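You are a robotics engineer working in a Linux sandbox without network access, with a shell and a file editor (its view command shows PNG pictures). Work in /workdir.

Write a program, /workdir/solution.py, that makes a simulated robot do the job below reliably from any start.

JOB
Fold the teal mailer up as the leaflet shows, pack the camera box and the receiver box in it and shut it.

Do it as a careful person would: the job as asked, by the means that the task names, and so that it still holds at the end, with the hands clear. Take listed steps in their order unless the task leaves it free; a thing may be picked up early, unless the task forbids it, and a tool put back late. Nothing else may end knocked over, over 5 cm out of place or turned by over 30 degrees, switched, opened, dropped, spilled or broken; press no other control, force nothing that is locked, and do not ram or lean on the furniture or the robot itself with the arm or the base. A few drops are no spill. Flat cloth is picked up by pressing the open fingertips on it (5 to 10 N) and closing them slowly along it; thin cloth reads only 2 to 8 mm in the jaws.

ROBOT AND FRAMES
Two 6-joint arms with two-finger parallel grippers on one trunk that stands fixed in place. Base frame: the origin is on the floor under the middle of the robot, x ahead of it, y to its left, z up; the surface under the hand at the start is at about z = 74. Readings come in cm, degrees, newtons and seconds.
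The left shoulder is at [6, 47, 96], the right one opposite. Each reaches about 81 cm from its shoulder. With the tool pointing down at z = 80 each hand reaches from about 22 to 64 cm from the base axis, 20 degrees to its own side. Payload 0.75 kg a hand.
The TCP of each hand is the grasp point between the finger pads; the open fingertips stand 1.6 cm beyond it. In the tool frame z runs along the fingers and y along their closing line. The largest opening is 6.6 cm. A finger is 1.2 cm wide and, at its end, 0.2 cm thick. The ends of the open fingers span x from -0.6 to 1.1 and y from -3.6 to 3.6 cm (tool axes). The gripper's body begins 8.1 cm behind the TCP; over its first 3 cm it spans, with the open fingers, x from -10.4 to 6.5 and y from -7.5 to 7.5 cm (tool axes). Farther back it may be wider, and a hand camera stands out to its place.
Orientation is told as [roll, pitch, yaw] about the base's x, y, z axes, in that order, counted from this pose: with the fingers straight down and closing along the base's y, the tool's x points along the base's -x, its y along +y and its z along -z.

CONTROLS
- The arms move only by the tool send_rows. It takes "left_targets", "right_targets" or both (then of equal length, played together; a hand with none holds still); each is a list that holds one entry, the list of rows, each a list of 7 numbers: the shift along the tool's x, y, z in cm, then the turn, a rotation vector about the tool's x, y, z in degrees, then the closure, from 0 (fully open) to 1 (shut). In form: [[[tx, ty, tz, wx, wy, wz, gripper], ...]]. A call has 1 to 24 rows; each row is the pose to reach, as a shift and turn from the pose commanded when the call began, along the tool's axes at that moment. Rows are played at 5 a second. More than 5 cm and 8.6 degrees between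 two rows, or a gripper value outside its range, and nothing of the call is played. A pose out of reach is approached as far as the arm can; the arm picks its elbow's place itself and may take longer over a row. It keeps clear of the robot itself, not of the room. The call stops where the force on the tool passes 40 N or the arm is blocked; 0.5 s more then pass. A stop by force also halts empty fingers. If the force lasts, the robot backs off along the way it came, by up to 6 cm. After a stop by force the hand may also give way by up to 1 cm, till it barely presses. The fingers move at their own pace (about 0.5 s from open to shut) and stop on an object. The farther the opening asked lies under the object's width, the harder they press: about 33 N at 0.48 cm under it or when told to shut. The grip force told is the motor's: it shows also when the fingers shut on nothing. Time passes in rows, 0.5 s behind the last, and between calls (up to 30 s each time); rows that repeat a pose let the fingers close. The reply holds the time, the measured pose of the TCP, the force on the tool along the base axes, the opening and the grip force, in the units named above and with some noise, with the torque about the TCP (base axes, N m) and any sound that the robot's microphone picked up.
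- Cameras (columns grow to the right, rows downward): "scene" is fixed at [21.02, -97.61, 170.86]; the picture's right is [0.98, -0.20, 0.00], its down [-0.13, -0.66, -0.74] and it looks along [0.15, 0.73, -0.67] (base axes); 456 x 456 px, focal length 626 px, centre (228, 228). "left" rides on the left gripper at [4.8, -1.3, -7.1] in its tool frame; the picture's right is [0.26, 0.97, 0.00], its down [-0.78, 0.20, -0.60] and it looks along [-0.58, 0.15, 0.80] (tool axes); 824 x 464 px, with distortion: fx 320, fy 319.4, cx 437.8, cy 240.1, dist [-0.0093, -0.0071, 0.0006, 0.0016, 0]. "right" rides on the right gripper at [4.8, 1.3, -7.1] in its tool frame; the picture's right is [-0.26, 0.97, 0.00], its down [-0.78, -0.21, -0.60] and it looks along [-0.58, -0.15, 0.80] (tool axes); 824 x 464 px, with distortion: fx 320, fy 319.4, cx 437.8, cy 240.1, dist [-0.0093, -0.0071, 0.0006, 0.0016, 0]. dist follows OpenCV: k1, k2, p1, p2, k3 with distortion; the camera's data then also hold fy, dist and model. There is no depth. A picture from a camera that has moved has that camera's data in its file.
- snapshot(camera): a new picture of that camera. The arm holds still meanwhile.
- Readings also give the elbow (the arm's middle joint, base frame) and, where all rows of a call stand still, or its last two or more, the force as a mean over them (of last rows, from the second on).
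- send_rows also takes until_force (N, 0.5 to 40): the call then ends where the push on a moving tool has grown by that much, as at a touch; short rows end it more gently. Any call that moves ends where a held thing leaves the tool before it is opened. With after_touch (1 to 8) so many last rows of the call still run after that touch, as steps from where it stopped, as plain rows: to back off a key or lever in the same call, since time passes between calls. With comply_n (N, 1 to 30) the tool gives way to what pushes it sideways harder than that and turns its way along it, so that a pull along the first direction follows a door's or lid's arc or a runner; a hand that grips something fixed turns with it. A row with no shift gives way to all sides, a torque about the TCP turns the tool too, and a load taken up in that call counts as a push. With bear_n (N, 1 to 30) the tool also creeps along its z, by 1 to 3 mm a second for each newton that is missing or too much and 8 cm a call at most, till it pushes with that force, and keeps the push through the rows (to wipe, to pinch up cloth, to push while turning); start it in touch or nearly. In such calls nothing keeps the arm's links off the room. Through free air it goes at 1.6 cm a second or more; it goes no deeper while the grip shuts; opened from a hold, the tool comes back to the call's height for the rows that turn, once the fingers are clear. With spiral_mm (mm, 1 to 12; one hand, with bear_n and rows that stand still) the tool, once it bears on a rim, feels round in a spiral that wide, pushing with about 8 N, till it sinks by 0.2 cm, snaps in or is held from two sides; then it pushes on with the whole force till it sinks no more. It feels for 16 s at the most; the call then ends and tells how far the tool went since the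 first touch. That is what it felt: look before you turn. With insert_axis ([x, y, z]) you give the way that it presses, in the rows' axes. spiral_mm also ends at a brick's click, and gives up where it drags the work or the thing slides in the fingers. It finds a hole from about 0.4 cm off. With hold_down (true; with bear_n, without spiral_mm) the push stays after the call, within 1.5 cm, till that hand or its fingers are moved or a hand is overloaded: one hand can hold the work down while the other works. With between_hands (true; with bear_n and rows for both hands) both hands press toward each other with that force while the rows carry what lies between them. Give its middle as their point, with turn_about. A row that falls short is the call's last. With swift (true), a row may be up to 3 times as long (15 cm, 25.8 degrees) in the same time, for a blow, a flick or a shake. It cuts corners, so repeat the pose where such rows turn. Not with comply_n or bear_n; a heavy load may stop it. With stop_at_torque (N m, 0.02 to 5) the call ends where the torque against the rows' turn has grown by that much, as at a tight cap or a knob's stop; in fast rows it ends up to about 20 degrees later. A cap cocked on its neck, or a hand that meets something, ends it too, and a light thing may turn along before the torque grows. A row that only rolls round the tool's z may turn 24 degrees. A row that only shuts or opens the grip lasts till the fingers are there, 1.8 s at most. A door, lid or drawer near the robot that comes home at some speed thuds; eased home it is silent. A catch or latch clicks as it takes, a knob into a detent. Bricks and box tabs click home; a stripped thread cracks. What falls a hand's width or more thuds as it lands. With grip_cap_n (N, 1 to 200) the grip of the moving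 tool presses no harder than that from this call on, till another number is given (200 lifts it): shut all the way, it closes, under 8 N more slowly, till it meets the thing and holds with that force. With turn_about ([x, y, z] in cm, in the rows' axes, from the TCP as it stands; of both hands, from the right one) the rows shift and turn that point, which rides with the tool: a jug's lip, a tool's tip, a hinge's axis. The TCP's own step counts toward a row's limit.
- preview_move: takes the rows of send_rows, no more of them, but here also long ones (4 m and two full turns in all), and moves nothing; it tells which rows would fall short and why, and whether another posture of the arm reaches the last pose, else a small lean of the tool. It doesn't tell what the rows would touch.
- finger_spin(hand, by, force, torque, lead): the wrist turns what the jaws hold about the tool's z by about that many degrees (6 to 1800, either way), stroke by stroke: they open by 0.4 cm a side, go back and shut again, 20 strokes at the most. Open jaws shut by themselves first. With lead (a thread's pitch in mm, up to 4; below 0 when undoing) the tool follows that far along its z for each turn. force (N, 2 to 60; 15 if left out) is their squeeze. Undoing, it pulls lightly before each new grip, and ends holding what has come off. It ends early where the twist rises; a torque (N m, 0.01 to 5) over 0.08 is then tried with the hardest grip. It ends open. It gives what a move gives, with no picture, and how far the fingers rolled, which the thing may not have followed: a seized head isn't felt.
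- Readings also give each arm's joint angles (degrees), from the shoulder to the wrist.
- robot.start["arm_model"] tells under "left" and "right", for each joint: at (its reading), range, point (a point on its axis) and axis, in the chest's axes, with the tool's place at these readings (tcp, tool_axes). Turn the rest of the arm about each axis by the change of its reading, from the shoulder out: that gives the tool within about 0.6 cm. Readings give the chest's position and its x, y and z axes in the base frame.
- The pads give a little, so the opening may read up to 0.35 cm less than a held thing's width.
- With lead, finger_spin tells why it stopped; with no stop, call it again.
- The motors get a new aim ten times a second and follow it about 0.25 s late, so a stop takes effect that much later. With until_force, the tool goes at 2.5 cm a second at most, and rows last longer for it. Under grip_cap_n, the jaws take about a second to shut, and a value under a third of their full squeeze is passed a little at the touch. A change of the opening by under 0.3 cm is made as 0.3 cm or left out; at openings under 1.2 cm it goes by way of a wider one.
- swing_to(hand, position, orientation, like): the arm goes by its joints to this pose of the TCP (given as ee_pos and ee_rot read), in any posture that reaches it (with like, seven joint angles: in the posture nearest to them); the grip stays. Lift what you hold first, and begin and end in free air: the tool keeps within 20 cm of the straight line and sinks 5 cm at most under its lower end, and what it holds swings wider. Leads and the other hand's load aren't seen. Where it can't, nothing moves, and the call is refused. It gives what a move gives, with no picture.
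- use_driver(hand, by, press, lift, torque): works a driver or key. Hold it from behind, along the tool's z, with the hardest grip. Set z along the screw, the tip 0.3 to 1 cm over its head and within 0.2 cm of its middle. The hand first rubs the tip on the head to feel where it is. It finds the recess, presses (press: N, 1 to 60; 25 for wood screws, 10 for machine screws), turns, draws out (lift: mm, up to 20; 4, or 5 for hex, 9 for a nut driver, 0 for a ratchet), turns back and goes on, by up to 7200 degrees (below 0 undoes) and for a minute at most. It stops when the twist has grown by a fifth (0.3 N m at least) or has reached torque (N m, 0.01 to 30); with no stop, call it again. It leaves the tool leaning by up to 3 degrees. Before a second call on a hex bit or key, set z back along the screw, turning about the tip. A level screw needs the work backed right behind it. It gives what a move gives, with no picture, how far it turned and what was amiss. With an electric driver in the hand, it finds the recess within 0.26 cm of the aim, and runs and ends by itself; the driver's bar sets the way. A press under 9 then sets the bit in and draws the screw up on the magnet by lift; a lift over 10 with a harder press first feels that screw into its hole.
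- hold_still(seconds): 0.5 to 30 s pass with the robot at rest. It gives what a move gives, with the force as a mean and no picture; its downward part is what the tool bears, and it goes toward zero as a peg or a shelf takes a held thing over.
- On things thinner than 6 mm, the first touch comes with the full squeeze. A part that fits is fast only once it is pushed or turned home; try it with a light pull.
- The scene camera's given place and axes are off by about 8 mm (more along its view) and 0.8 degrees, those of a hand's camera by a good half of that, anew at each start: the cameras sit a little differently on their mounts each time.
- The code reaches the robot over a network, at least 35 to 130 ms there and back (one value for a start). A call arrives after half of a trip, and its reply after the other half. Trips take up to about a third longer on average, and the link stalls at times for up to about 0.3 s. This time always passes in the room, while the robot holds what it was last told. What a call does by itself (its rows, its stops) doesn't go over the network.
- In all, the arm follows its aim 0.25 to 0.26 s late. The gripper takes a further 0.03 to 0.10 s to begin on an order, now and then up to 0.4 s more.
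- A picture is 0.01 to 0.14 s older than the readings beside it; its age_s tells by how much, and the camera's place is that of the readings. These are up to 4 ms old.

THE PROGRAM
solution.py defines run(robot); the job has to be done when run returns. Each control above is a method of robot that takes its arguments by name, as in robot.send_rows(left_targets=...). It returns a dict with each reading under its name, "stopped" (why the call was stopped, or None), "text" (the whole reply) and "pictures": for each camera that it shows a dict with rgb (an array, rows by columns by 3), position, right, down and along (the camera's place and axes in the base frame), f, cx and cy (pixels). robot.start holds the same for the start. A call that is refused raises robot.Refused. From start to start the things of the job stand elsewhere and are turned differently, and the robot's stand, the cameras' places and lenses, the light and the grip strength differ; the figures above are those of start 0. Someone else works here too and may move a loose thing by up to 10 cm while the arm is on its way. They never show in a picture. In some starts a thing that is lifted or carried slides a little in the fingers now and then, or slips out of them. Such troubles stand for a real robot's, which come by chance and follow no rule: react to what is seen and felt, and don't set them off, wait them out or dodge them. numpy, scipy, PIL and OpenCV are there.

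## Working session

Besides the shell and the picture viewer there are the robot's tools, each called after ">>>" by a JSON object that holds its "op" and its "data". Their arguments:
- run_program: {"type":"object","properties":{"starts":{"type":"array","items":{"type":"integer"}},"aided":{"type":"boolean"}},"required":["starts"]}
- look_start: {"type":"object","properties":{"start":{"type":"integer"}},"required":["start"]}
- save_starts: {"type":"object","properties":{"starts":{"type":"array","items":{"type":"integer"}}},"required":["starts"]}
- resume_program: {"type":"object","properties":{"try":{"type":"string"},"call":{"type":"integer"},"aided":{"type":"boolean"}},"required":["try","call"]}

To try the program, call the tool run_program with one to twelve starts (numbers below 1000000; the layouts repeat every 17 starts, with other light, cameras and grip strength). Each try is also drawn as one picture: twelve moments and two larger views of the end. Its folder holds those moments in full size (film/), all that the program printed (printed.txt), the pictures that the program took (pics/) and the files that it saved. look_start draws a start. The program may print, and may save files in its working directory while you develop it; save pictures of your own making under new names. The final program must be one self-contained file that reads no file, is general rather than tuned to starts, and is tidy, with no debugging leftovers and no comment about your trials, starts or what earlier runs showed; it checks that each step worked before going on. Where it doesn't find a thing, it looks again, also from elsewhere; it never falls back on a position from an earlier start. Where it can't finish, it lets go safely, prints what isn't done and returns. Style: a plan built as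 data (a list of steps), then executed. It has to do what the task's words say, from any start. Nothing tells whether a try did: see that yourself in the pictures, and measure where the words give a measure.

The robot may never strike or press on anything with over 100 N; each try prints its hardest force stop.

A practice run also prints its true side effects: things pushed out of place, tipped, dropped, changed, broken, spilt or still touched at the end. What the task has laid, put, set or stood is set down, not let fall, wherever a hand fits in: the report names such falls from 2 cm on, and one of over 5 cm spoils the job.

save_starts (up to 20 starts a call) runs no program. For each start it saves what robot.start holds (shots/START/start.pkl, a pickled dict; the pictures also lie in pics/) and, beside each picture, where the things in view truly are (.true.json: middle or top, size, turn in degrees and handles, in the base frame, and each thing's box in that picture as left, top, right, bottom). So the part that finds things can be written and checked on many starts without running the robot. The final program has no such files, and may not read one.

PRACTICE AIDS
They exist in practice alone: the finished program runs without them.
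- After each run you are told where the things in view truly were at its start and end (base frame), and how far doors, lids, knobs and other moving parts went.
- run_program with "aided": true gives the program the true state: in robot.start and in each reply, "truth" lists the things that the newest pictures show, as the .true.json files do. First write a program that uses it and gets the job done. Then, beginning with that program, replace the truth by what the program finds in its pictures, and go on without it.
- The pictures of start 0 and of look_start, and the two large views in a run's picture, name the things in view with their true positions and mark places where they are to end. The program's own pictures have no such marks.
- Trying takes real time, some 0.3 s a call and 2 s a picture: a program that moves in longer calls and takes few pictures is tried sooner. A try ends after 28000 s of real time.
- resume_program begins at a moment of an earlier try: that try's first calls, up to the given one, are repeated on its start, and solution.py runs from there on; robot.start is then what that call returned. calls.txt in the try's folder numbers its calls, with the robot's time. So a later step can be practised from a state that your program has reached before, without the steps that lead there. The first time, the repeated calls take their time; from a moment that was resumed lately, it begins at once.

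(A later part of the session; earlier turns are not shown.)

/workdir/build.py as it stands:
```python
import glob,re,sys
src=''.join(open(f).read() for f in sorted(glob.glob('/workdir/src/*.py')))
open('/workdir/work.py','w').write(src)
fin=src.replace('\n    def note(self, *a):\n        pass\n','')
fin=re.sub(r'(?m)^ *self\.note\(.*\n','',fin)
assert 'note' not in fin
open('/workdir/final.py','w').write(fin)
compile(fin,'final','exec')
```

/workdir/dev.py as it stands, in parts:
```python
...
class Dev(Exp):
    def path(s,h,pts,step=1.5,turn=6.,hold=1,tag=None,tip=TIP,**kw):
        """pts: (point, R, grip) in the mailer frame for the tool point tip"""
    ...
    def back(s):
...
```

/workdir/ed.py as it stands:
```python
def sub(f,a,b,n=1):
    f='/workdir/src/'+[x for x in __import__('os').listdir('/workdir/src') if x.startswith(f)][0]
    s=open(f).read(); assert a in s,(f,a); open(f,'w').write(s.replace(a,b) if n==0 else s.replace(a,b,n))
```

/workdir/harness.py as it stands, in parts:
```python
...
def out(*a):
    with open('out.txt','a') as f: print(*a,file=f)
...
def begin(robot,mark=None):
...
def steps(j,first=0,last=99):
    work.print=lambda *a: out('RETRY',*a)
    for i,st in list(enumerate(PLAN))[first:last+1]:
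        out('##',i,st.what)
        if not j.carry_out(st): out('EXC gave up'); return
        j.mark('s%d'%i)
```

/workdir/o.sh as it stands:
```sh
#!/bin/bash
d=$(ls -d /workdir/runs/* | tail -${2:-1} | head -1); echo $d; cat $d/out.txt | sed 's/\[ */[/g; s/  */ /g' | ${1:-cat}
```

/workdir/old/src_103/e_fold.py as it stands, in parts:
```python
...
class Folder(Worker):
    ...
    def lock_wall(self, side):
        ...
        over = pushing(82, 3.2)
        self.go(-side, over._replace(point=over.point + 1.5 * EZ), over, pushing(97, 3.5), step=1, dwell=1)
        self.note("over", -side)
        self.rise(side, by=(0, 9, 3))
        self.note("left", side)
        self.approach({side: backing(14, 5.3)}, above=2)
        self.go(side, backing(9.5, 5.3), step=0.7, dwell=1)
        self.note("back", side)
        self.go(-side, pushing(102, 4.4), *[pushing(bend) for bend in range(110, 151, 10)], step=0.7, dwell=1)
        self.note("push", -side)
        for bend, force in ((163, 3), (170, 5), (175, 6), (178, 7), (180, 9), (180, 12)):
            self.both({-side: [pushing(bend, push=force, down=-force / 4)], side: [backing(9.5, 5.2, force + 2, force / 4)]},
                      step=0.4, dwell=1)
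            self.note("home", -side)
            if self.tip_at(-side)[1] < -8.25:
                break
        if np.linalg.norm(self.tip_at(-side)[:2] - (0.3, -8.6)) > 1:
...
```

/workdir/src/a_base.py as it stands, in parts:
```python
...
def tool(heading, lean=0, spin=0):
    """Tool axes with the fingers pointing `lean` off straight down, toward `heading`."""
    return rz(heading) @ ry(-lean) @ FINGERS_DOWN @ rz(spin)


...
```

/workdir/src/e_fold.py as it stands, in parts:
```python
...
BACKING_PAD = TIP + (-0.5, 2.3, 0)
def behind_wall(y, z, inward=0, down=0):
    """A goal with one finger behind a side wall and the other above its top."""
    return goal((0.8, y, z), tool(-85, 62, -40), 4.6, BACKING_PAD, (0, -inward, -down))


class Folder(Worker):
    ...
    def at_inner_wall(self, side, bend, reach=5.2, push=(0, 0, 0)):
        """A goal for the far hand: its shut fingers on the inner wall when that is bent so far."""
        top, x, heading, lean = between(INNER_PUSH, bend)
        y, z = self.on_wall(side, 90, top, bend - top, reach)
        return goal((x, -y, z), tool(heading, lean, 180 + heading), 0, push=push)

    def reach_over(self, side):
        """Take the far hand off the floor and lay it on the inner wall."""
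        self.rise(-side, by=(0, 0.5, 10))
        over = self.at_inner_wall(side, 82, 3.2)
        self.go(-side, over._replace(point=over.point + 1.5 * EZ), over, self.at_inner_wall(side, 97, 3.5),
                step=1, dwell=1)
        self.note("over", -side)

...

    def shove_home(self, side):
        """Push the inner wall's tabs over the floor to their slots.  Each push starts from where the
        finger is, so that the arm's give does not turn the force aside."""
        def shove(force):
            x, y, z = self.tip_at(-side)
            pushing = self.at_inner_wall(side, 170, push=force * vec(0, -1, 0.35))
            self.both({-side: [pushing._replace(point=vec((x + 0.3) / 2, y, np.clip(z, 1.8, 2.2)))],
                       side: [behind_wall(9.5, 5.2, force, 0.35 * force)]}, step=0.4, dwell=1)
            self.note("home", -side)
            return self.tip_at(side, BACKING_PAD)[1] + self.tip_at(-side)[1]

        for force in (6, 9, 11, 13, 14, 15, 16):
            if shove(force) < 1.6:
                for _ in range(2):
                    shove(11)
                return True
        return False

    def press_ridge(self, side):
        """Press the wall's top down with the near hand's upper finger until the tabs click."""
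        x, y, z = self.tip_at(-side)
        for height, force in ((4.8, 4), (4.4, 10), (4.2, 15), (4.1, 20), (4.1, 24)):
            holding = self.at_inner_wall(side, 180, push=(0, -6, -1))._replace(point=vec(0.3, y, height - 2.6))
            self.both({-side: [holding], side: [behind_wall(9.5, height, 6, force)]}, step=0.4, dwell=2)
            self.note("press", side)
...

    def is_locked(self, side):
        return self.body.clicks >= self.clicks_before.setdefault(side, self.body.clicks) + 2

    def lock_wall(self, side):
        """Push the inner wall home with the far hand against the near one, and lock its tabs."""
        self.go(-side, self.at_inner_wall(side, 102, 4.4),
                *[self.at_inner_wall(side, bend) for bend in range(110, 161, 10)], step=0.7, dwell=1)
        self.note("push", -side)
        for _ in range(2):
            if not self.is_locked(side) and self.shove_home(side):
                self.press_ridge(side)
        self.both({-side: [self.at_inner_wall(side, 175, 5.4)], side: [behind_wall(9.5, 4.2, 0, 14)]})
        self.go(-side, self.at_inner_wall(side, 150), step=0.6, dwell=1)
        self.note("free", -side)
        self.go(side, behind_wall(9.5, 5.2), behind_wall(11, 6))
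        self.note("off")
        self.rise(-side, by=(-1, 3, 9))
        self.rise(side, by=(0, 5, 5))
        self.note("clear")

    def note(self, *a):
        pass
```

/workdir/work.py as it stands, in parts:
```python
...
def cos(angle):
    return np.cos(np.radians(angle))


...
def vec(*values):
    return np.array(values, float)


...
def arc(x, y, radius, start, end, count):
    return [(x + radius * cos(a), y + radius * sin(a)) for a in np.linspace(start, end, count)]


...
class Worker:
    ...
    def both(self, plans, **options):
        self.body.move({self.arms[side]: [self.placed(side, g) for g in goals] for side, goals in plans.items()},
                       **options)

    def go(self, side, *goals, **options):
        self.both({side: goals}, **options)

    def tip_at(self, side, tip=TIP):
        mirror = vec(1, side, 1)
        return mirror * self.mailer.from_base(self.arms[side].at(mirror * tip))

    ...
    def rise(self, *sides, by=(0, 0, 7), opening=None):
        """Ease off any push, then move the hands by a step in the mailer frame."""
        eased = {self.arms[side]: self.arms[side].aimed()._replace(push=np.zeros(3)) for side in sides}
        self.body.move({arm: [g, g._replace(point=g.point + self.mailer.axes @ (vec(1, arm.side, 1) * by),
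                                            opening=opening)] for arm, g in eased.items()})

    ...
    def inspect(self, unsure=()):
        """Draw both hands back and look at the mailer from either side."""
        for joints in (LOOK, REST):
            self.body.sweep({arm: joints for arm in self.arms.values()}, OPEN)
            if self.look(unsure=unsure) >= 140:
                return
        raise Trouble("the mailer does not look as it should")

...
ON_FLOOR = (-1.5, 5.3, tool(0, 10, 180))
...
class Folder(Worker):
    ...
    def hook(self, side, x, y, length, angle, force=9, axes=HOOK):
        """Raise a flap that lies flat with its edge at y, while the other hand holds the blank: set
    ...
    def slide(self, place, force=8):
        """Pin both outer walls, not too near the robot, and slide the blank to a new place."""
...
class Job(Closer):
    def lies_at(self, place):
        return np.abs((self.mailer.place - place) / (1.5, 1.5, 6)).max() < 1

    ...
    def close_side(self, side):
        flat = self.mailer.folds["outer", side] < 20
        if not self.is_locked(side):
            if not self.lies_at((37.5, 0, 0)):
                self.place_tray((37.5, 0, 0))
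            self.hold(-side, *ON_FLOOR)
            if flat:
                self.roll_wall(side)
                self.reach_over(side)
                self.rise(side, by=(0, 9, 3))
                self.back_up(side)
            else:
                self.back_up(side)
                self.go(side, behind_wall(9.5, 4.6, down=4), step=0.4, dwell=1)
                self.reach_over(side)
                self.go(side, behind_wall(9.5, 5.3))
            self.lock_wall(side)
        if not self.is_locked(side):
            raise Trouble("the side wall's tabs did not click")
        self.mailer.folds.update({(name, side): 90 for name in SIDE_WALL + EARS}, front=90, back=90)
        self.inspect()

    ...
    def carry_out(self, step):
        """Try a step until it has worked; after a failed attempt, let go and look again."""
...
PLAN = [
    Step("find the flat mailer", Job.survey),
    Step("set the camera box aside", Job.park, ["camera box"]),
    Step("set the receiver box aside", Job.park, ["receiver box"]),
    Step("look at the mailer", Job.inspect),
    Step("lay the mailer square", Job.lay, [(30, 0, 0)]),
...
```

```bash
cd /workdir && ./o.sh | grep -vE " (lift|bend|at|arc|under) " | cut -c1-200
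```

```text
/workdir/runs/107_start31
## 12 roll the right wall over its ears
323 grip l tip[-5.9 4.1 3.8] e[-0.3 0.1 -0.2] F[-3 4 2] w0.20/24 F=89 M=(36.6,0.4,74.2,-7.0,0)
325 shifted l tip[-5.9 4.1 10.9] e[-0.3 0.1 -0.1] F[1 -2 -5] w2.99/0 M=(37.9,0.0,74.1,0.0,0)
329 look [37.4 0. -0.4] d [-0.5 0. -0.4] n 452 s [0. 0.] F=88/89 B=88/88 LFe=93/90 LBe=89/90 Lo=90/90 Lt=91/90 Li=90/89 RFe=84/85 RBe=91/86 0.3s
348 off r tip[-1.5 23.3 0.6] e[0. 0.1 -0. ] F[-3 2 2] w6.60/0 Rt=1 Ri=12
361 shut r tip[-4.1 6.6 6.9] e[-0.3 0.2 -0.4] F[1 -1 5] w0.00/20 RBe=89 Ro=83 Rt=74 Ri=27 RFe=89
363 over l tip[-0.4 -5.1 6.4] e[-0. 0.1 -0. ] F[0 0 2] w0.00/20 Ro=82 Rt=77
369 back r tip[-1.1 9.1 6.1] e[0.1 0.3 -0.1] F[1 1 -4] w4.62/0 Ro=84 Rt=79 Ri=25 M=(37.9,0.2,74.1,-1.0,0)
370 push l tip[0.6 -6.5 1.7] e[0.3 0.2 0. ] F[-5 9 4] w0.00/19 RBe=90 Ro=89 Rt=98 Ri=57 RFe=90 M=(38.4,-0.2,74.1,1.0,0)
371 home l tip[0.3 -7.2 2.8] e[-0.2 -0.7 1. ] F[5 -4 -3] w0.00/20 Ri=62 M=(38.3,0.1,74.1,2.0,0)
372 home l tip[0.6 -7.6 3.4] e[0.3 -0.4 1.2] F[-4 16 5] w0.00/19 M=(38.4,0.0,74.1,3.0,0)
373 home l tip[0.9 -8. 3.9] e[0.5 -0.5 1.7] F[-7 23 6] w0.00/20 M=(38.4,-0.3,74.1,5.0,0)
374 home l tip[1.2 -8.5 4.2] e[0.6 -0.4 2. ] F[-9 27 7] w0.00/20 M=(38.5,-0.6,74.1,6.0,0)
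375 home l tip[1.5 -8.9 4.3] e[0.7 -0.4 2.1] F[-9 27 10] w0.00/20 RBe=89 Ri=63 M=(38.6,-1.0,74.1,7.0,0)
376 home l tip[1.8 -9.1 4.3] e[0.8 -0.2 2.1] F[-10 31 11] w0.00/20 M=(38.8,-1.2,74.1,8.0,0)
377 press r tip[-0.1 9.9 5.4] e[1.1 1.1 -0.3] F[-1 13 6] w4.73/2 
378 press r tip[-0.4 10. 4.5] e[0.8 1.2 -0.8] F[-2 13 9] w4.83/5 M=(38.9,-1.4,74.1,7.0,0)
379 press r tip[-0.4 10. 4.4] e[0.9 1.2 -0.8] F[0 12 15] w4.90/7 RFe=89
380 press r tip[-0.4 10. 4.3] e[0.8 1.2 -0.8] F[-1 13 22] w4.95/8 Ri=64 F=88
381 press r tip[-0.5 10. 4.2] e[0.8 1.2 -0.9] F[1 9 23] w5.02/10 Rt=97 F=87 M=(38.9,-1.4,74.2,7.0,0)
382 home l tip[1. -8.7 3. ] e[0.3 -0.1 1. ] F[4 1 -3] w0.00/19 Ri=65 F=88 M=(38.6,-1.3,74.2,8.0,0)
383 home l tip[1.1 -8.8 3.2] e[0.4 -0. 1. ] F[-1 13 -2] w0.00/20 
384 home l tip[1.2 -9. 3.5] e[0.5 -0.3 1.3] F[-1 14 0] w0.00/19 M=(38.7,-1.3,74.2,8.0,0)
385 home l tip[1.4 -9.3 3.9] e[0.7 -0.2 1.7] F[-5 26 5] w0.00/20 Rt=96 M=(38.9,-1.4,74.1,7.0,0)
386 home l tip[1.6 -9.5 4. ] e[0.7 -0.2 1.8] F[-8 28 7] w0.00/20 M=(39.2,-1.6,74.1,7.0,0)
387 home l tip[1.7 -9.6 4.1] e[0.8 -0.2 1.9] F[-9 27 8] w0.00/20 M=(39.3,-1.7,74.2,6.0,0)
388 home l tip[1.8 -9.7 4.1] e[0.8 -0.1 1.9] F[-10 29 8] w0.00/20 Ri=66 M=(39.5,-1.8,74.2,6.0,0)
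389 press r tip[0. 10.5 5.1] e[1.2 1.7 -0.7] F[-3 16 7] w4.69/1 M=(39.5,-1.8,74.1,6.0,0)
390 press r tip[-0. 10.5 4.5] e[1.2 1.7 -0.9] F[-3 18 13] w4.81/4 
391 press r tip[-0. 10.4 4.2] e[1.2 1.6 -0.9] F[-1 16 18] w4.96/8 Rt=95 F=86
392 press r tip[-0. 10.4 4.2] e[1.2 1.6 -0.9] F[1 14 24] w4.96/8 Ri=67
393 press r tip[-0.1 10.4 4.2] e[1.2 1.6 -0.9] F[-1 15 28] w4.96/8 
395 free l tip[0.1 -5.8 1.9] e[-0.1 0.2 -0.2] F[6 -9 -6] w0.00/20 F=85 M=(38.8,-1.0,74.9,10.0,7)
396 off Ro=86 Rt=80 Ri=52 F=87 M=(38.3,-1.3,74.1,10.0,0)
398 clear RBe=86 Ro=51 Rt=58 Ri=38 F=88 RFe=86 M=(37.7,1.3,74.1,6.0,0)
410 look [37.2 1.4 6.1] d [-0.5 0.1 0.1] n 407 s [0. 0.] F=87/88 B=88/88 LFe=102/90 LBe=84/90 Lo=89/90 Lt=91/90 Li=90/89 RFe=85/86 RBe=90/86 Ro=49/51 Rt=54/58 Ri=45/38 1.2s
414 grip l tip[-5.8 4.3 3.8] e[-0.1 0.3 -0.2] F[-1 3 2] w0.20/25 F=89 M=(37.8,1.3,74.2,6.0,0)
416 shifted l tip[-5.7 4.2 10.9] e[-0. 0.2 -0.1] F[1 -1 -4] w2.99/0 M=(38.0,-0.1,74.1,1.0,0)
420 look [37.4 -0. 0.5] d [-0.6 0.1 -0.5] n 447 s [0. 0.] F=88/89 B=88/88 LFe=104/90 LBe=84/90 Lo=90/90 Lt=91/90 Li=90/89 RFe=85/86 RBe=89/86 Ro=49/50 Rt=56/58 Ri=43/38 0.2s
429 back r tip[-1.1 9.1 6.1] e[0.2 0.3 -0.2] F[-1 1 -5] w4.61/1 RBe=89 Ro=86 Ri=39 RFe=89
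432 over l tip[-0.3 -5.1 6.4] e[0.1 0.1 -0. ] F[1 -1 4] w0.00/20 Rt=81 Ri=43 M=(37.9,-0.1,74.1,1.0,0)
434 push l tip[2. -7.1 5.3] e[1.7 -0.4 3.6] F[-11 23 28] w0.00/19 RBe=88 B=89 Ro=80 Rt=8 Ri=114 M=(40.0,-1.0,74.1,4.0,0)
435 home l tip[2.4 -7.5 5.2] e[1.3 -0.3 3. ] F[-10 27 21] w0.00/20 RBe=89 Ro=81 Rt=3 Ri=120 F=90 M=(40.4,-1.4,74.1,4.0,0)
436 home l tip[2.7 -7.8 5.2] e[1.4 -0.3 3. ] F[-11 30 20] w0.00/19 Rt=1 Ri=121 M=(40.6,-1.6,74.1,4.0,0)
449 look [40.5 -0.2 3.3] d [-0.5 0.1 0.3] n 486 s [0.03 0. ] F=88/90 B=89/89 LFe=108/90 LBe=84/90 Lo=90/90 Lt=95/90 Li=90/89 RFe=85/86 RBe=87/86 Ro=49/51 Rt=38/31 Ri=61/68 1.1s
454 grip r tip[-5.8 4.1 3.8] e[-0.2 0.1 -0.2] F[-2 3 2] w0.20/25 RBe=86 Ro=50 Rt=31 Ri=68 RFe=86 M=(40.7,-0.3,74.1,3.0,0)
456 shifted r tip[-5.9 4.1 10.8] e[-0.2 0.1 -0.2] F[1 -2 -4] w2.99/0 M=(37.7,-0.1,74.1,0.0,0)
460 look [37.2 0. 0.4] d [-0.5 0.1 0.4] n 475 s [0. 0.] F=88/90 B=89/89 LFe=109/90 LBe=84/90 Lo=90/90 Lt=95/90 Li=90/89 RFe=85/86 RBe=87/86 Ro=48/50 Rt=36/31 Ri=64/68 0.2s
468 back r tip[-1.1 9.1 6.2] e[0.1 0.3 -0. ] F[1 3 -3] w4.61/0 RBe=89 Ro=87 Rt=34 Ri=58 RFe=89
471 over l tip[-0.3 -5. 6.4] e[0.1 0.2 0. ] F[1 -1 3] w0.00/19 Ro=86 Rt=50 Ri=77 M=(37.6,0.0,74.1,1.0,0)
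EXC gave up
```

```bash
cd /workdir && python3 - <<'E'
from ed import sub
s=open('src/e_fold.py').read()
i=s.index('    def shove_home(self, side):'); j=s.index('    def is_locked(self')
s=s[:i]+'''    def shove_home(self, side):
        """Push the inner wall's tabs over the floor, until only the wall lies between the two hands."""
        def shove(bend, force):
            self.both({-side: [self.at_inner_wall(side, bend, push=force * vec(0, -1, 0.25))],
                       side: [behind_wall(9.5, 5.2, force + 2, force / 4)]}, step=0.4, dwell=1)
            self.note("home", -side)
            return self.tip_at(side, BACKING_PAD)[1] + self.tip_at(-side)[1]

        for state in ((163, 3), (170, 5), (175, 6), (178, 7), (180, 9), (180, 11), (180, 13), (180, 15)):
            if shove(*state) < 1.3:
                shove(180, 8)
                return self.tip_at(-side)[2] < 3
        return False

    def press_ridge(self, side):
        """Press the wall's top down with the near hand's upper finger until the tabs click."""
        for z, force in ((4.8, 4), (4.4, 10), (4.2, 15), (4.1, 20), (4.1, 24)):
            self.both({-side: [self.at_inner_wall(side, 180, 9.6 - z, (0, -5, -1))],
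                       side: [behind_wall(9.5, z, 5, force)]}, step=0.4, dwell=2)
            self.note("press", side)
            if force >= 20 and self.is_locked(side):
                break

'''+s[j:]
open('src/e_fold.py','w').write(s)
sub('e','range(110, 161, 10)','range(110, 151, 10)')
sub('e','self.at_inner_wall(side, 175, 5.4)','self.at_inner_wall(side, 180, 5.4)')
sub('h','''                self.go(side, behind_wall(9.5, 4.6, down=4), step=0.4, dwell=1)
                self.reach_over(side)
                self.go(side, behind_wall(9.5, 5.3))
''','''                self.go(side, behind_wall(9.4, 4.4, down=6), step=0.4, dwell=1)
                self.reach_over(side)
''')
E
python3 build.py; cat > solution.py <<'E'
import sys; sys.path.insert(0,'/workdir')
from harness import *
@guarded
def run(robot):
    j=begin(robot,'103_start31:s11'); steps(j,12,12)
E
```

```text
(no output)
```

>>> {"op": "resume_program", "data": {"try": "103_start31", "call": 317, "aided": true}}

```text
start 31: the program ran to its end; ended at 829 s after 74 calls; force stops 0; side effects: none; picture: runs/108_start31/film.png
truly, at the start (base frame, cm): teal mailer middle [31.6, 2.2, 74.1], turned -128.0 degrees; camera box middle [36.0, 37.3, 75.0], turned 158.0 degrees; teal mailer inside top [31.9, 1.9, 74.3], turned -128.0 degrees; receiver box middle [36.6, -32.0, 74.9], turned -101.0 degrees; teal mailer left front ear middle [31.9, 16.6, 74.1], turned to -0.0 degrees (shut 90.0, open 0.0); teal mailer right back ear middle [31.4, -12.2, 74.1], turned to 0.0 degrees (shut 90.0, open 0.0); teal mailer left wall top middle [41.5, 14.8, 74.1], turned to 0.0 degrees (shut 90.0, open 0.0); teal mailer left inner wall middle [43.6, 17.5, 74.1], turned to 0.0 degrees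 (shut 90.0, open 0.0); teal mailer left outer wall middle [39.3, 12.0, 74.1], turned to -0.0 degrees (shut 90.0, open 0.0); teal mailer right lid wing middle [38.9, -16.9, 74.1], turned to 0.0 degrees (shut 90.0, open 0.0); teal mailer back wall middle [38.6, -3.2, 74.1], turned to -0.0 degrees (shut 90.0, open 0.0); teal mailer right outer wall middle [23.9, -7.7, 74.1], turned to -0.0 degrees (shut 90.0, open 0.0); teal mailer right wall top middle [21.8, -10.4, 74.1], turned to 0.0 degrees (shut 90.0, open 0.0); teal mailer lid middle [45.4, -8.6, 74.1], turned to -0.0 degrees (shut 90.0, open 0.0); teal mailer right inner wall middle [19.7, -13.1, 74.1], turned to 0.0 degrees (shut 90.0, open 0.0); teal mailer left back ear middle [45.5, 5.9, 74.1], turned to 0.0 degrees (shut 90.0, open 0.0)
truly, at the end (base frame, cm): teal mailer middle [37.8, -0.5, 74.1], turned -87.0 degrees; teal mailer inside top [38.2, -0.4, 74.3], turned -87.0 degrees; receiver box middle [36.0, -43.0, 74.9], turned 180.0 degrees; teal mailer left lid wing middle [43.0, 10.4, 86.0], turned to 0.0 degrees (shut 90.0, open 0.0); teal mailer right lid wing middle [44.3, -10.6, 86.0], turned to 0.1 degrees (shut 90.0, open 0.0); teal mailer tuck flap middle [43.8, -0.1, 94.2], turned to -0.0 degrees (shut 90.0, open 0.0); teal mailer right wall top middle [38.4, -9.5, 80.4], turned to 93.3 degrees (shut 90.0, open 0.0); teal mailer left wall top middle [37.3, 8.6, 80.5], turned to 90.3 degrees (shut 90.0, open 0.0); teal mailer right outer wall middle [38.4, -9.8, 77.3], turned to 89.6 degrees (shut 90.0, open 0.0); teal mailer left outer wall middle [37.3, 8.9, 77.3], turned to 89.6 degrees (shut 90.0, open 0.0); teal mailer lid middle [43.6, -0.1, 85.9], turned to -0.2 degrees (shut 90.0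, open 0.0); teal mailer right inner wall middle [38.3, -9.1, 77.3], turned to 86.0 degrees (shut 90.0, open 0.0); teal mailer left inner wall middle [37.3, 8.2, 77.3], turned to 89.0 degrees (shut 90.0, open 0.0); teal mailer front wall middle [32.2, -0.8, 77.3], turned to 89.7 degrees (shut 90.0, open 0.0); teal mailer back wall middle [43.5, -0.1, 77.3], turned to 89.3 degrees (shut 90.0, open 0.0)
truly, parts that move: teal mailer left front ear turns from 90 (shut) to 0 (open) degrees: -0 at the start, -0 to 89.5 on the way, 89.5 at the end; teal mailer right back ear turns from 90 (shut) to 0 (open) degrees: 0 at the start, 0 to 90.2 on the way, 89.5 at the end; teal mailer left wall top turns from 90 (shut) to 0 (open) degrees: 0 at the start, 0 to 90.5 on the way, 90.3 at the end; teal mailer left inner wall turns from 90 (shut) to 0 (open) degrees: 0 at the start, 0 to 89 on the way, 89 at the end; teal mailer left outer wall turns from 90 (shut) to 0 (open) degrees: -0 at the start, -0 to 89.6 on the way, 89.6 at the end; teal mailer right lid wing turns from 90 (shut) to 0 (open) degrees: 0 at the start, 0 to 0.1 on the way, 0.1 at the end; teal mailer back wall turns from 90 (shut) to 0 (open) degrees: -0 at the start, -0 to 89.3 on the way, 89.3 at the end; teal mailer right outer wall turns from 90 (shut) to 0 (open) degrees: -0 at the start, -0 to 90.4 on the way, 89.6 at the end
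```

```bash
cd /workdir && ./o.sh | grep -vE " (lift|bend|at|arc|under|grip|shifted|look) " | cut -c1-160
```

```text
/workdir/runs/108_start31
## 12 roll the right wall over its ears
347 off r tip[-1.5 23.3 0.6] e[-0. 0.1 -0. ] F[0 0 -4] w6.60/0 Ro=0 Rt=4 Ri=6 M=(37.9,-0.1,74.1,-1.0,0)
360 shut r tip[-4.2 6.6 6.8] e[-0.4 0.2 -0.5] F[0 0 4] w0.00/19 RBe=88 Ro=80 Rt=87 Ri=15 RFe=89
362 over l tip[-0.5 -5.1 6.4] e[-0.1 0.1 -0. ] F[1 0 3] w0.00/20 Ro=79 Rt=90
370 back r tip[-1.1 9.2 6. ] e[0.1 0.4 -0.3] F[0 2 -5] w4.62/0 RBe=89 Ro=82 Rt=89 Ri=14 M=(38.0,0.2,74.1,-1.0,0)
371 push l tip[0.1 -5.8 2.3] e[-0.1 0.1 0.2] F[-4 7 5] w0.00/20 RBe=90 Ro=90 Rt=99 Ri=47 RFe=90 M=(38.3,-0.2,74.1,0.0,0)
372 home l tip[0.6 -7. 2.1] e[0.3 0. 0.5] F[-3 8 5] w0.00/20 Ri=60 M=(38.4,-0.2,74.1,2.0,0)
373 home l tip[0.9 -7.4 2.2] e[0.6 0.2 0.8] F[-7 17 6] w0.00/20 Ri=61 M=(38.5,-0.5,74.1,3.0,0)
374 home l tip[1.2 -7.7 2.3] e[0.9 0.4 0.9] F[-8 21 8] w0.00/20 Rt=98 Ri=62 M=(38.7,-0.8,74.1,4.0,0)
375 home l tip[1.3 -7.8 2.4] e[1. 0.6 0.9] F[-8 21 8] w0.00/20 Rt=97 Ri=63 M=(38.8,-0.9,74.1,5.0,0)
376 home l tip[1.6 -8.1 2.5] e[1.3 0.4 1. ] F[-4 20 6] w0.00/20 Rt=88 Ri=76 M=(38.9,-1.0,74.2,5.0,0)
377 home l tip[0.8 -8.8 2.7] e[0.5 -0.3 1.2] F[-3 17 3] w0.00/19 Rt=71 Ri=109 M=(38.4,-0.5,74.2,3.0,0)
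378 home l tip[0.7 -8.8 2.6] e[0.4 -0.3 1.1] F[-3 14 4] w0.00/20 Rt=72 Ri=108
 NOTE 379 heard : click, click
379 press r tip[-1.2 9. 5.3] e[0. 0.2 -0.5] F[-1 5 4] w4.66/1 B=89 Rt=80 Ri=100 M=(38.2,-0.4,74.1,2.0,0)
380 press r tip[-1.2 9. 5.1] e[0. 0.2 -0.2] F[0 7 12] w4.76/4 Rt=84 Ri=96
381 press r tip[-1.2 8.9 5. ] e[-0. 0.1 -0.2] F[1 5 18] w4.83/5 Rt=94 Ri=86 M=(38.2,-0.4,74.2,2.0,0)
382 press r tip[-1.2 8.9 4.9] e[0. 0.1 -0.1] F[0 7 26] w4.86/6 
384 free l tip[0. -5.8 2. ] e[-0.1 0.1 -0.1] F[5 -9 -4] w0.00/19 
385 off Rt=93 M=(37.8,-0.5,74.1,3.0,0)
387 clear 
MARK s12 call 391 t=829 Lo=90 Lt=90 Li=89 Ro=90 Rt=93 Ri=86 LFe=90 RFe=90 LBe=90 RBe=90 F=90 B=89
```

```bash
cd /workdir && python3 - <<'E'
from ed import sub
sub('e','return self.tip_at(-side)[2] < 3','return True')
E
python3 build.py; cat > solution.py <<'E'
import sys; sys.path.insert(0,'/workdir')
from harness import *
@guarded
def run(robot):
    j=begin(robot,'103_start31:s11'); real=j.shove_home; n=[0]
    def fake(side):
        n[0]+=1
        if n[0]>2: return real(side)
        j.both({-side:[j.at_inner_wall(side,163,push=vec(0,-3,.7))],side:[behind_wall(9.5,5.2,5,1)]},step=.4,dwell=1); return False
    j.shove_home=fake
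    work.print=lambda *a: out('RETRY',*a)
    work.ATTEMPTS=2
    out(j.carry_out(PLAN[12]))
E
```

```text
(no output)
```

>>> {"op": "resume_program", "data": {"try": "103_start31", "call": 317, "aided": true}}

```text
start 31: the program ran to its end; ended at 882 s after 101 calls; force stops 0; side effects: none; picture: runs/109_start31/film.png
truly, at the start (base frame, cm): teal mailer middle [31.6, 2.2, 74.1], turned -128.0 degrees; camera box middle [36.0, 37.3, 75.0], turned 158.0 degrees; teal mailer inside top [31.9, 1.9, 74.3], turned -128.0 degrees; receiver box middle [36.6, -32.0, 74.9], turned -101.0 degrees; teal mailer left front ear middle [31.9, 16.6, 74.1], turned to -0.0 degrees (shut 90.0, open 0.0); teal mailer right back ear middle [31.4, -12.2, 74.1], turned to 0.0 degrees (shut 90.0, open 0.0); teal mailer left wall top middle [41.5, 14.8, 74.1], turned to 0.0 degrees (shut 90.0, open 0.0); teal mailer left inner wall middle [43.6, 17.5, 74.1], turned to 0.0 degrees (shut 90.0, open 0.0); teal mailer left outer wall middle [39.3, 12.0, 74.1], turned to -0.0 degrees (shut 90.0, open 0.0); teal mailer right lid wing middle [38.9, -16.9, 74.1], turned to 0.0 degrees (shut 90.0, open 0.0); teal mailer back wall middle [38.6, -3.2, 74.1], turned to -0.0 degrees (shut 90.0, open 0.0); teal mailer right outer wall middle [23.9, -7.7, 74.1], turned to -0.0 degrees (shut 90.0, open 0.0); teal mailer right wall top middle [21.8, -10.4, 74.1], turned to 0.0 degrees (shut 90.0, open 0.0); teal mailer lid middle [45.4, -8.6, 74.1], turned to -0.0 degrees (shut 90.0, open 0.0); teal mailer right inner wall middle [19.7, -13.1, 74.1], turned to 0.0 degrees (shut 90.0, open 0.0); teal mailer left back ear middle [45.5, 5.9, 74.1], turned to 0.0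 degrees (shut 90.0, open 0.0)
truly, at the end (base frame, cm): teal mailer middle [36.5, 0.8, 74.2], turned -79.0 degrees; teal mailer inside top [36.9, 0.9, 74.3], turned -79.0 degrees; receiver box middle [36.0, -43.0, 74.9], turned 180.0 degrees; teal mailer left lid wing middle [40.3, 12.3, 86.0], turned to 0.0 degrees (shut 90.0, open 0.0); teal mailer tuck flap middle [42.5, 2.0, 94.2], turned to -0.0 degrees (shut 90.0, open 0.0); teal mailer right lid wing middle [44.3, -8.4, 86.0], turned to 0.1 degrees (shut 90.0, open 0.0); teal mailer left wall top middle [34.8, 9.7, 80.5], turned to 90.0 degrees (shut 90.0, open 0.0); teal mailer right wall top middle [38.2, -8.1, 80.4], turned to 94.9 degrees (shut 90.0, open 0.0); teal mailer lid middle [42.3, 1.9, 85.9], turned to -0.7 degrees (shut 90.0, open 0.0); teal mailer left outer wall middle [34.8, 10.0, 77.3], turned to 89.6 degrees (shut 90.0, open 0.0); teal mailer left inner wall middle [34.9, 9.3, 77.4], turned to 89.4 degrees (shut 90.0, open 0.0); teal mailer right outer wall middle [38.3, -8.4, 77.3], turned to 89.6 degrees (shut 90.0, open 0.0); teal mailer right inner wall middle [38.2, -7.7, 77.3], turned to 85.5 degrees (shut 90.0, open 0.0); teal mailer right back ear middle [41.4, -7.4, 77.2], turned to 89.5 degrees (shut 90.0, open 0.0); teal mailer front wall middle [30.9, -0.3, 77.3], turned to 89.2 degrees (shut 90.0, open 0.0); teal mailer back wall middle [42.1, 1.9, 77.3], turned to 89.2 degrees (shut 90.0, open 0.0)
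truly, parts that move: teal mailer left front ear turns from 90 (shut) to 0 (open) degrees: -0 at the start, -0 to 89.5 on the way, 89.5 at the end; teal mailer right back ear turns from 90 (shut) to 0 (open) degrees: 0 at the start, 0 to 90.2 on the way, 89.5 at the end; teal mailer left wall top turns from 90 (shut) to 0 (open) degrees: 0 at the start, 0 to 90.5 on the way, 90 at the end; teal mailer left inner wall turns from 90 (shut) to 0 (open) degrees: 0 at the start, 0 to 89.4 on the way, 89.4 at the end; teal mailer left outer wall turns from 90 (shut) to 0 (open) degrees: -0 at the start, -0 to 89.6 on the way, 89.6 at the end; teal mailer right lid wing turns from 90 (shut) to 0 (open) degrees: 0 at the start, 0 to 0.1 on the way, 0.1 at the end; teal mailer back wall turns from 90 (shut) to 0 (open) degrees: -0 at the start, -0 to 89.2 on the way, 89.2 at the end; teal mailer right outer wall turns from 90 (shut) to 0 (open) degrees: -0 at the start, -0 to 90.5 on the way, 89.6 at the end
```

```bash
cd /workdir && ./o.sh | grep -vE " (lift|bend|at|arc|under|grip|shifted) " | cut -c1-200 | tail -n +6
```

```text
366 back r tip[-1.3 9.1 6. ] e[-0.1 0.3 -0.2] F[0 2 -4] w4.62/0 Ro=86 Rt=86 Ri=15 M=(37.9,-0.1,74.1,-1.0,0)
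367 push l tip[0.2 -5.8 2.2] e[0. 0.1 0.1] F[-6 8 4] w0.00/20 RBe=90 Ro=90 Rt=99 Ri=46 RFe=90 M=(38.3,-0.4,74.1,0.0,0)
371 free l tip[0.1 -5.9 2.1] e[-0.1 0.1 0. ] F[5 -7 -5] w0.00/20 RBe=89 Ro=89 Rt=97 Ri=44 F=88 RFe=89 M=(38.1,-0.9,74.2,7.0,0)
372 off Rt=96 Ri=47 M=(37.7,-0.6,74.1,9.0,0)
374 clear RBe=86 Ro=51 Rt=58 Ri=32 RFe=86 M=(37.3,1.1,74.1,5.0,0)
386 look [36.8 1.2 5.2] d [-0.5 0.1 0.2] n 399 s [0. 0.] F=88/88 B=88/88 LFe=101/90 LBe=84/90 Lo=88/90 Lt=92/90 Li=90/89 RFe=86/86 RBe=89/86 Ro=50/51 Rt=55/58 Ri=43/32 1.1s
394 back r tip[-1.1 9.1 6.1] e[0.2 0.3 -0.2] F[1 2 -5] w4.61/0 RBe=89 Ro=86 RFe=89
397 over l tip[-0.4 -5. 6.4] e[-0. 0.2 -0. ] F[0 0 3] w0.00/18 Rt=87 Ri=37
398 push l tip[0.1 -5.7 2. ] e[-0.1 0.2 -0.1] F[-3 8 3] w0.00/18 Ro=89 Rt=98 Ri=50 M=(37.2,1.1,74.5,6.0,2)
399 home l tip[0.3 -6.9 1.9] e[-0. 0.1 0.3] F[-5 12 6] w0.00/18 Ri=63 M=(36.9,1.1,74.1,9.0,0)
400 home l tip[0.7 -7.5 2.1] e[0.4 0.1 0.6] F[-3 15 7] w0.00/18 RBe=90 Rt=97 Ri=64 RFe=90 M=(37.2,0.7,74.1,10.0,0)
401 home l tip[0.9 -7.8 2.1] e[0.6 0.3 0.7] F[-5 20 7] w0.00/17 Ro=90 Rt=93 Ri=69 M=(37.4,0.4,74.1,11.0,0)
402 home l tip[1. -8.2 2.2] e[0.7 0.2 0.7] F[-5 20 6] w0.00/18 Rt=85 Ri=80 M=(37.4,0.3,74.1,11.0,0)
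403 home l tip[1. -8.5 2.3] e[0.7 0.1 0.9] F[-3 19 5] w0.00/18 Rt=75 Ri=94 M=(37.4,0.3,74.2,10.0,0)
404 home l tip[0.4 -9. 2.5] e[0.1 -0.4 1. ] F[-4 19 4] w0.00/18 Rt=72 Ri=108 M=(37.0,0.6,74.2,8.0,1)
405 home l tip[0.4 -9. 2.4] e[0.1 -0.4 0.9] F[-4 12 4] w0.00/18 M=(37.0,0.6,74.2,8.0,0)
 NOTE 406 heard : click, click
406 press r tip[-1.4 9.1 5.3] e[-0.2 0.3 -0.5] F[-1 6 5] w4.66/2 B=89 Rt=80 Ri=101 F=89 M=(36.9,0.7,74.1,8.0,0)
407 press r tip[-1.4 9. 5.1] e[-0.2 0.2 -0.3] F[-3 8 14] w4.79/4 Rt=89 Ri=92
408 press r tip[-1.4 9. 4.9] e[-0.1 0.2 -0.3] F[-2 7 20] w4.88/7 Rt=94 Ri=86 M=(36.8,0.7,74.2,8.0,0)
409 press r tip[-1.4 9. 4.8] e[-0.2 0.2 -0.3] F[-3 6 24] w4.91/7 Rt=95 M=(36.7,0.8,74.2,9.0,0)
411 free l tip[0.1 -5.8 1.9] e[-0.1 0.2 -0.2] F[5 -8 -5] w0.00/18 M=(36.6,0.8,74.2,10.0,1)
412 off Lid=-1 M=(36.5,0.8,74.2,11.0,0)
414 clear 
418 look [36.1 0.9 11.4] d [-0.4 0.1 0.4] n 298 s [0. 0.] F=90/89 B=90/89 LFe=98/90 LBe=84/90 Lo=88/90 Lt=93/90 Li=90/89 RFe=90/90 RBe=90/90 Ro=90/90 Rt=90/95 Ri=90/86 0.3s
True
```

```bash
cd /workdir && for s in 26 27 18; do awk '/MARK s3/{f=1} /MARK s4/{f=0} f' runs/103_start$s/out.txt | cut -c1-130; grep -m1 " look " runs/103_start$s/out.txt | cut -c1-60; done; echo; grep -hE "^[0-9]+ in " runs/103_start*/out.txt | cut -c1-75 | awk '{print $4,$5,$6,$7,$8,$9,$10,$11,$12,$13}' | sort | uniq | head -24; echo; for s in 27 29 17; do awk '/MARK s10/{f=1} /MARK s12/{f=0} f' runs/103_start$s/out.txt | grep -E " (at|arc|under) "| cut -c1-130; done
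```

```text
MARK s3 call 78 t=126 
## 4 lay the mailer square
85 slid l tip[-2.4 13.7  0.5] e[0.1 0.2 0.2] F[ 8 -5  9] w0.00/26 Rt=1 Lt=1 M=(31.9,-0.7,74.2,-9.0,0)
85 slid r tip[-2.6 13.6  0.3] e[-0.1  0.1  0. ] F[-4 11 16] w0.00/26 
90 look [32.  -0.6 -8.7] d [0.1 0.1 0.3] n 297 s [0. 0.]  0.3s
RETRY Trouble at 'lay the mailer square': the mailer did not slide to its place.
102 look [32.  -0.6 -8.7] d [0.1 0.1 0.3] n 312 s [0. 0.]  0.2s
109 slid l tip[-1.5 13.8  0.5] e[0.4 0.3 0.2] F[10 -4 10] w0.00/25 M=(30.6,-0.1,74.2,-3.0,0)
109 slid r tip[-2.  13.3  0.4] e[-0.1 -0.2  0.1] F[-4  7 12] w0.00/26 
114 look [30.7  0.1 -3.2] d [ 0.2  0.2 -0.2] n 296 s [0. 0.]  0.3s
## 3 look at the mailer
MARK s3 call 65 t=109 
## 4 lay the mailer square
73 slid l tip[-2.4 13.7  0.3] e[0.1 0.2 0. ] F[ 0 10 16] w0.00/23 Lt=1 Rt=1 M=(31.3,1.1,74.2,6.0,0)
73 slid r tip[-2.5 13.8  0.4] e[0.  0.3 0.1] F[ 8 -6  8] w0.00/26 
78 look [31.7  0.8  6.5] d [ 0.4 -0.3  0.5] n 294 s [0. 0.]  0.3s
RETRY Trouble at 'lay the mailer square': the mailer did not slide to its place.
90 look [31.7  0.8  6.5] d [ 0.4 -0.3  0.5] n 293 s [0. 0.]  0.2s
97 slid l tip[-2.2 13.5  0.3] e[-0. -0.  0.] F[ 0  6 12] w0.00/26 M=(29.9,0.4,74.2,2.0,0)
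97 slid r tip[-2.1 13.7  0.4] e[0.1 0.2 0.1] F[ 9 -5  9] w0.00/26 
102 look [30.3  0.2  1.9] d [ 0.4 -0.2 -0.1] n 289 s [0. 0.]  0.2s
## 3 look at the mailer
MARK s3 call 76 t=122 
## 4 lay the mailer square
83 slid l tip[ 3.9 14.   0.3] e[-0.   0.5  0. ] F[ 6 -7  6] w0.00/17 Lt=1 Rt=1 M=(30.3,-0.4,74.2,-4.0,0)
83 slid r tip[ 3.7 13.6  0.3] e[-0.2  0.1 -0. ] F[-6 10 12] w0.00/17 
88 look [30.4 -0.6 -3.7] d [ 0.1 -0.2  0.3] n 275 s [0. 0.]  0.3s
## 3 look at the mailer

tip[ 8.8 12.3 0.8] e[ 0. 0.4 -0.1] F[-7 6
tip[ 8.9 12.3 0.7] e[ 0.1 0.4 -0.2] F[-10 7
tip[ 8.9 12.3 0.7] e[ 0.1 0.4 -0.2] F[-7 5
tip[ 8.9 12.4 0.7] e[ 0.1 0.5 -0.2] F[-8 7
tip[ 8.9 12.4 0.8] e[ 0.1 0.5 -0.2] F[-7 5
tip[ 9. 12.3 0.7] e[ 0.2 0.4 -0.3] F[-7 6
tip[ 9. 12.4 0.7] e[ 0.2 0.5 -0.2] F[-9 7
tip[ 9. 12.4 0.7] e[ 0.2 0.5 -0.3] F[-9 6
tip[ 9. 12.4 0.8] e[ 0.2 0.5 -0.1] F[-8 5
tip[ 9. 12.4 0.8] e[ 0.2 0.5 -0.2] F[-7 6
tip[ 9.1 12.6 0.6] e[ 0.3 0.6 -0.3] F[-8 7
tip[-8.3 12.7 0.7] e[ 0.5 0.8 -0.2] F[-1 7 3]
tip[-8.4 12.6 0.8] e[ 0.4 0.6 -0.1] F[-2 6 3]
tip[-8.4 12.7 0.8] e[ 0.5 0.8 -0.1] F[-2 8 5]
tip[-8.4 12.9 0.7] e[ 0.5 1. -0.2] F[0 5 3]
tip[-8.5 12.5 0.7] e[ 0.3 0.6 -0.2] F[-2 7 3]
tip[-8.5 12.5 0.7] e[ 0.3 0.6 -0.2] F[-2 7 4]
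tip[-8.5 12.5 0.8] e[ 0.3 0.6 -0.2] F[0 6 3]
tip[-8.6 12.2 0.8] e[ 0.2 0.3 -0.1] F[-1 6 3]
tip[-8.6 12.3 0.9] e[ 0.2 0.4 -0. ] F[-2 6
tip[-8.6 12.4 0.8] e[ 0.2 0.5 -0.2] F[-2 7 4]
tip[-8.7 12.4 0.7] e[ 0.1 0.5 -0.2] F[-1 6 2]

292 at l tip[-1.4 22.4  0.1] e[ 0.1 -0.   0. ] F[-1 13  3] w6.60/2 Li=0 Lo=0 B=83 Ri=0 M=(36.8,0.1,74.1,0.0,0)
293 arc l tip[-1.5 20.1  5.1] e[-0.   0.5 -0.4] F[ 2  4 -3] w6.58/2 Lt=34 Li=18
301 under l tip[-1.5 21.7  0.8] e[ 0.   0.1 -0. ] F[-1  1 -1] w6.53/0 M=(36.8,0.2,74.1,0.0,0)
349 at r tip[-1.7 22.1  0.1] e[-0.2 -0.3  0.1] F[-4 12  3] w6.60/0 
350 arc r tip[-2.3 19.5  5.1] e[-0.8 -0.2 -0.5] F[ 0  0 -5] w6.60/0 Rt=6 Ri=-2 M=(36.4,0.4,74.1,-5.0,0)
356 under r tip[-1.3 22.2  0.7] e[ 0.2  0.5 -0.1] F[-3  6  3] w6.60/0 Ri=-1
RETRY Trouble at 'roll the right wall over its ears': the side wall's tabs did not click.
415 at r tip[-1.9 22.3  0.1] e[-0.5 -0.2  0.1] F[-6 15  3] w6.60/0 Rt=7 Ri=0 M=(36.4,0.4,74.1,-4.0,0)
416 arc r tip[-2.1 19.8  5.1] e[-0.6  0.2 -0.5] F[-1  4 -3] w6.60/0 F=90 Ro=10 Rt=27 Ri=13
422 under r tip[-1.5 21.7  0.7] e[-0.   0.1 -0.1] F[-3  3  3] w6.60/0 Rt=9
280 at l tip[-1.5 22.7  0.1] e[0.  0.3 0. ] F[-3 16  3] w6.60/0 Li=0 B=83 M=(38.0,-0.2,74.1,0.0,0)
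281 arc l tip[-1.9 19.9  5.2] e[-0.4  0.2 -0.5] F[ 1  3 -3] w6.60/0 Lo=2 Lt=14 Li=41
288 under l tip[-1.6 21.7  0.7] e[-0.1  0.  -0.1] F[-3  2  3] w6.60/0 
340 at r tip[-1.5 22.6  0.2] e[-0.   0.2  0. ] F[-4 15  2] w6.60/1 Lt=93 Ri=0 Ro=1 M=(38.0,0.1,74.1,-4.0,0)
341 arc r tip[-1.5 20.2  5.4] e[-0.   0.6 -0.3] F[ 1  6 -1] w6.60/1 Rt=15 Ri=37 Ro=0 RBe=84 M=(38.0,0.2,74.1,-4.0,0)
349 under r tip[-1.7 21.8  0.8] e[-0.2  0.2 -0. ] F[-4  2  1] w6.56/0 
290 at l tip[-1.5 22.5  0. ] e[0.1 0.1 0.1] F[-1 12  3] w6.60/1 Li=0 Lo=0 M=(37.7,0.1,74.1,1.0,0)
291 arc l tip[-2.3 19.3  5. ] e[-0.9 -0.3 -0.5] F[-2  1 -4] w6.56/0 Li=7
298 under l tip[-1.4 22.   0.6] e[ 0.1  0.3 -0.2] F[-4  4  2] w6.58/0 Lt=2 Li=9
350 at r tip[-1.6 22.6  0.1] e[-0.1  0.2  0.1] F[-4 17  3] w6.60/0 Rt=0
351 arc r tip[-1.6 20.3  5.2] e[-0.1  0.7 -0.4] F[-1  7  0] w6.60/0 Ri=38 Rt=13 M=(37.7,0.2,74.1,-4.0,0)
358 under r tip[-1.5 21.6  0.7] e[-0.   0.  -0.1] F[-3  2  4] w6.60/0 
```

```bash
cd /workdir && cat > t35.py <<'E'
import glob,re,sys
import numpy as np
R=[]
for f in sorted(glob.glob('runs/10[0-9]_start*/out.txt')+glob.glob('runs/09[6-9]_start*/out.txt')+glob.glob('runs/11*_start*/out.txt')):
    st={}; step=''
    for t in open(f):
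        if t.startswith('##'): step=t[3:].strip()
        for k,v in re.findall(r'(\w+)=(-?\d+)(?=\s|$)',t):
            if ' look ' not in t: st[k]=int(v)
        m=re.match(r'\d+ arc (l|r) tip\[(.*?)\] e\[(.*?)\] F\[(.*?)\]',t)
        if m:
            e=[float(x) for x in m[3].split()]; k=m[1].upper()
            if 'roll' in step: R.append(('side',e[1],e[0],e[2],f[5:-8],k,sum(st.get(k+c,0) for c in 'oti')))
            else: R.append((step.split()[3],e[1],e[0],e[2],f[5:-8],k,st.get('LBe' if 'back' in step else 'LFe')))
for w in ('side','back','front'):
    print(w,' '.join('(%.1f,%.1f:%s)'%(r[1],r[2],r[6]) for r in sorted(R) if r[0]==w))
E
python3 t35.py
```

```text
Traceback (most recent call last):
  File "/workdir/t35.py", line 14, in <module>
    else: R.append((step.split()[3],e[1],e[0],e[2],f[5:-8],k,st.get('LBe' if 'back' in step else 'LFe')))
                    ~~~~~~~~~~~~^^^
IndexError: list index out of range
```

```bash
cd /workdir && sed -i "s/step.split()\[3\]/(step.split()+['side']*4)[3]/" t35.py && python3 t35.py
```

```text
side (-0.5,-0.9:173) (-0.5,0.0:138) (-0.3,-0.9:7) (-0.3,-0.8:7) (-0.2,-0.8:5) (-0.2,-0.8:4) (-0.1,-0.6:5) (0.1,-0.4:54) (0.2,-0.6:50) (0.2,-0.5:49) (0.2,-0.5:50) (0.2,-0.5:None) (0.2,-0.4:112) (0.2,-0.4:57) (0.2,-0.4:53) (0.2,-0.4:113) (0.2,-0.4:101) (0.2,-0.3:53) (0.2,-0.3:57) (0.2,-0.3:56) (0.2,-0.2:114) (0.3,-0.3:53) (0.3,-0.2:53) (0.3,-0.1:110) (0.4,-0.3:53) (0.4,-0.3:53) (0.4,-0.2:52) (0.4,-0.0:55) (0.4,0.0:52) (0.5,-0.4:51) (0.5,-0.3:50) (0.5,-0.2:48) (0.5,-0.2:55) (0.5,-0.2:51) (0.5,-0.2:52) (0.5,-0.1:49) (0.5,-0.1:49) (0.5,-0.1:53) (0.5,-0.0:52) (0.5,0.0:51) (0.6,-0.3:50) (0.6,-0.2:50) (0.6,-0.1:50) (0.6,-0.1:50) (0.6,-0.1:52) (0.6,-0.1:52) (0.6,-0.1:54) (0.6,-0.0:53) (0.6,-0.0:52) (0.6,0.0:55) (0.6,-0.0:54) (0.6,0.1:52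) (0.7,-0.2:50) (0.7,-0.1:51) (0.7,-0.1:54) (0.7,-0.0:51) (0.7,-0.0:51) (0.8,-0.0:50) (0.8,0.1:52)
back (0.4,-0.4:37) (0.4,-0.3:36) (0.4,-0.2:39) (0.5,-0.5:35) (0.5,-0.5:37) (0.5,-0.4:35) (0.5,-0.4:36) (0.5,-0.4:36) (0.5,-0.3:36) (0.5,-0.1:37) (0.6,-0.4:33) (0.6,-0.4:34) (0.6,-0.4:35) (0.6,-0.3:34) (0.6,-0.3:36) (0.6,-0.3:35) (0.6,-0.3:36) (0.6,-0.3:36) (0.6,-0.3:37) (0.6,-0.3:37) (0.6,-0.3:36) (0.7,-0.3:35) (0.7,-0.2:34)
front (-0.2,-1.1:49) (-0.1,-0.6:48) (-0.1,-0.5:47) (-0.1,-0.5:48) (0.0,-0.6:45) (0.0,-0.5:44) (-0.0,-0.5:46) (0.1,-0.4:44) (0.1,-0.4:44) (0.1,-0.4:42) (0.1,-0.4:47) (0.2,-0.5:42) (0.3,-0.5:37) (0.3,-0.3:42) (0.4,-0.5:38) (0.4,-0.5:38) (0.4,-0.5:38) (0.4,-0.4:37) (0.4,-0.4:38) (0.4,-0.4:39) (0.4,-0.4:38) (0.5,-0.3:38) (0.6,-0.5:36) (0.6,-0.3:37)
```

```bash
cd /workdir && python3 - <<'E'
from ed import sub
sub('e','''        a fingertip on the table, push it against the edge and follow the edge's arc."""''','''        a fingertip on the table, push it against the edge and follow the edge's arc.

        Returns how far the flap still holds the finger back."""''')
sub('e','''        self.note("arc", side, pad)
''','''        self.note("arc", side, pad)
        return self.tip_at(side, pad)[1] - (y - length * (1 - cos(angle)))
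''')
sub('e','''        self.hook(side, ON_FLOOR[0], 22.43, 6.8, 54, 10, tool(-90, 10, 90))
        self.rise(side, by=(0, 3, 0))
''','''        for _ in range(3):
            caught = self.hook(side, ON_FLOOR[0], 22.43, 6.8, 54, 10, tool(-90, 10, 90)) > 0.05
            self.rise(side, by=(0, 3, 0))
            if caught:
                break
''')
sub('h','''        if not self.lies_at(place):
            self.slide(place)
            self.inspect()
        if not self.lies_at(place):
''','''        for _ in range(2):
            if not self.lies_at(place):
                self.slide(place)
                self.inspect()
        if not self.lies_at(place):
''')
E
python3 build.py; cat > solution.py <<'E'
import sys; sys.path.insert(0,'/workdir')
from harness import *
@guarded
def run(robot):
    j=begin(robot); steps(j)
E
python3 sim.py 2>&1 | grep -E "plate|Error|Trouble|calls" | cut -c1-200
```

```text
calls 321 rows 3404
```

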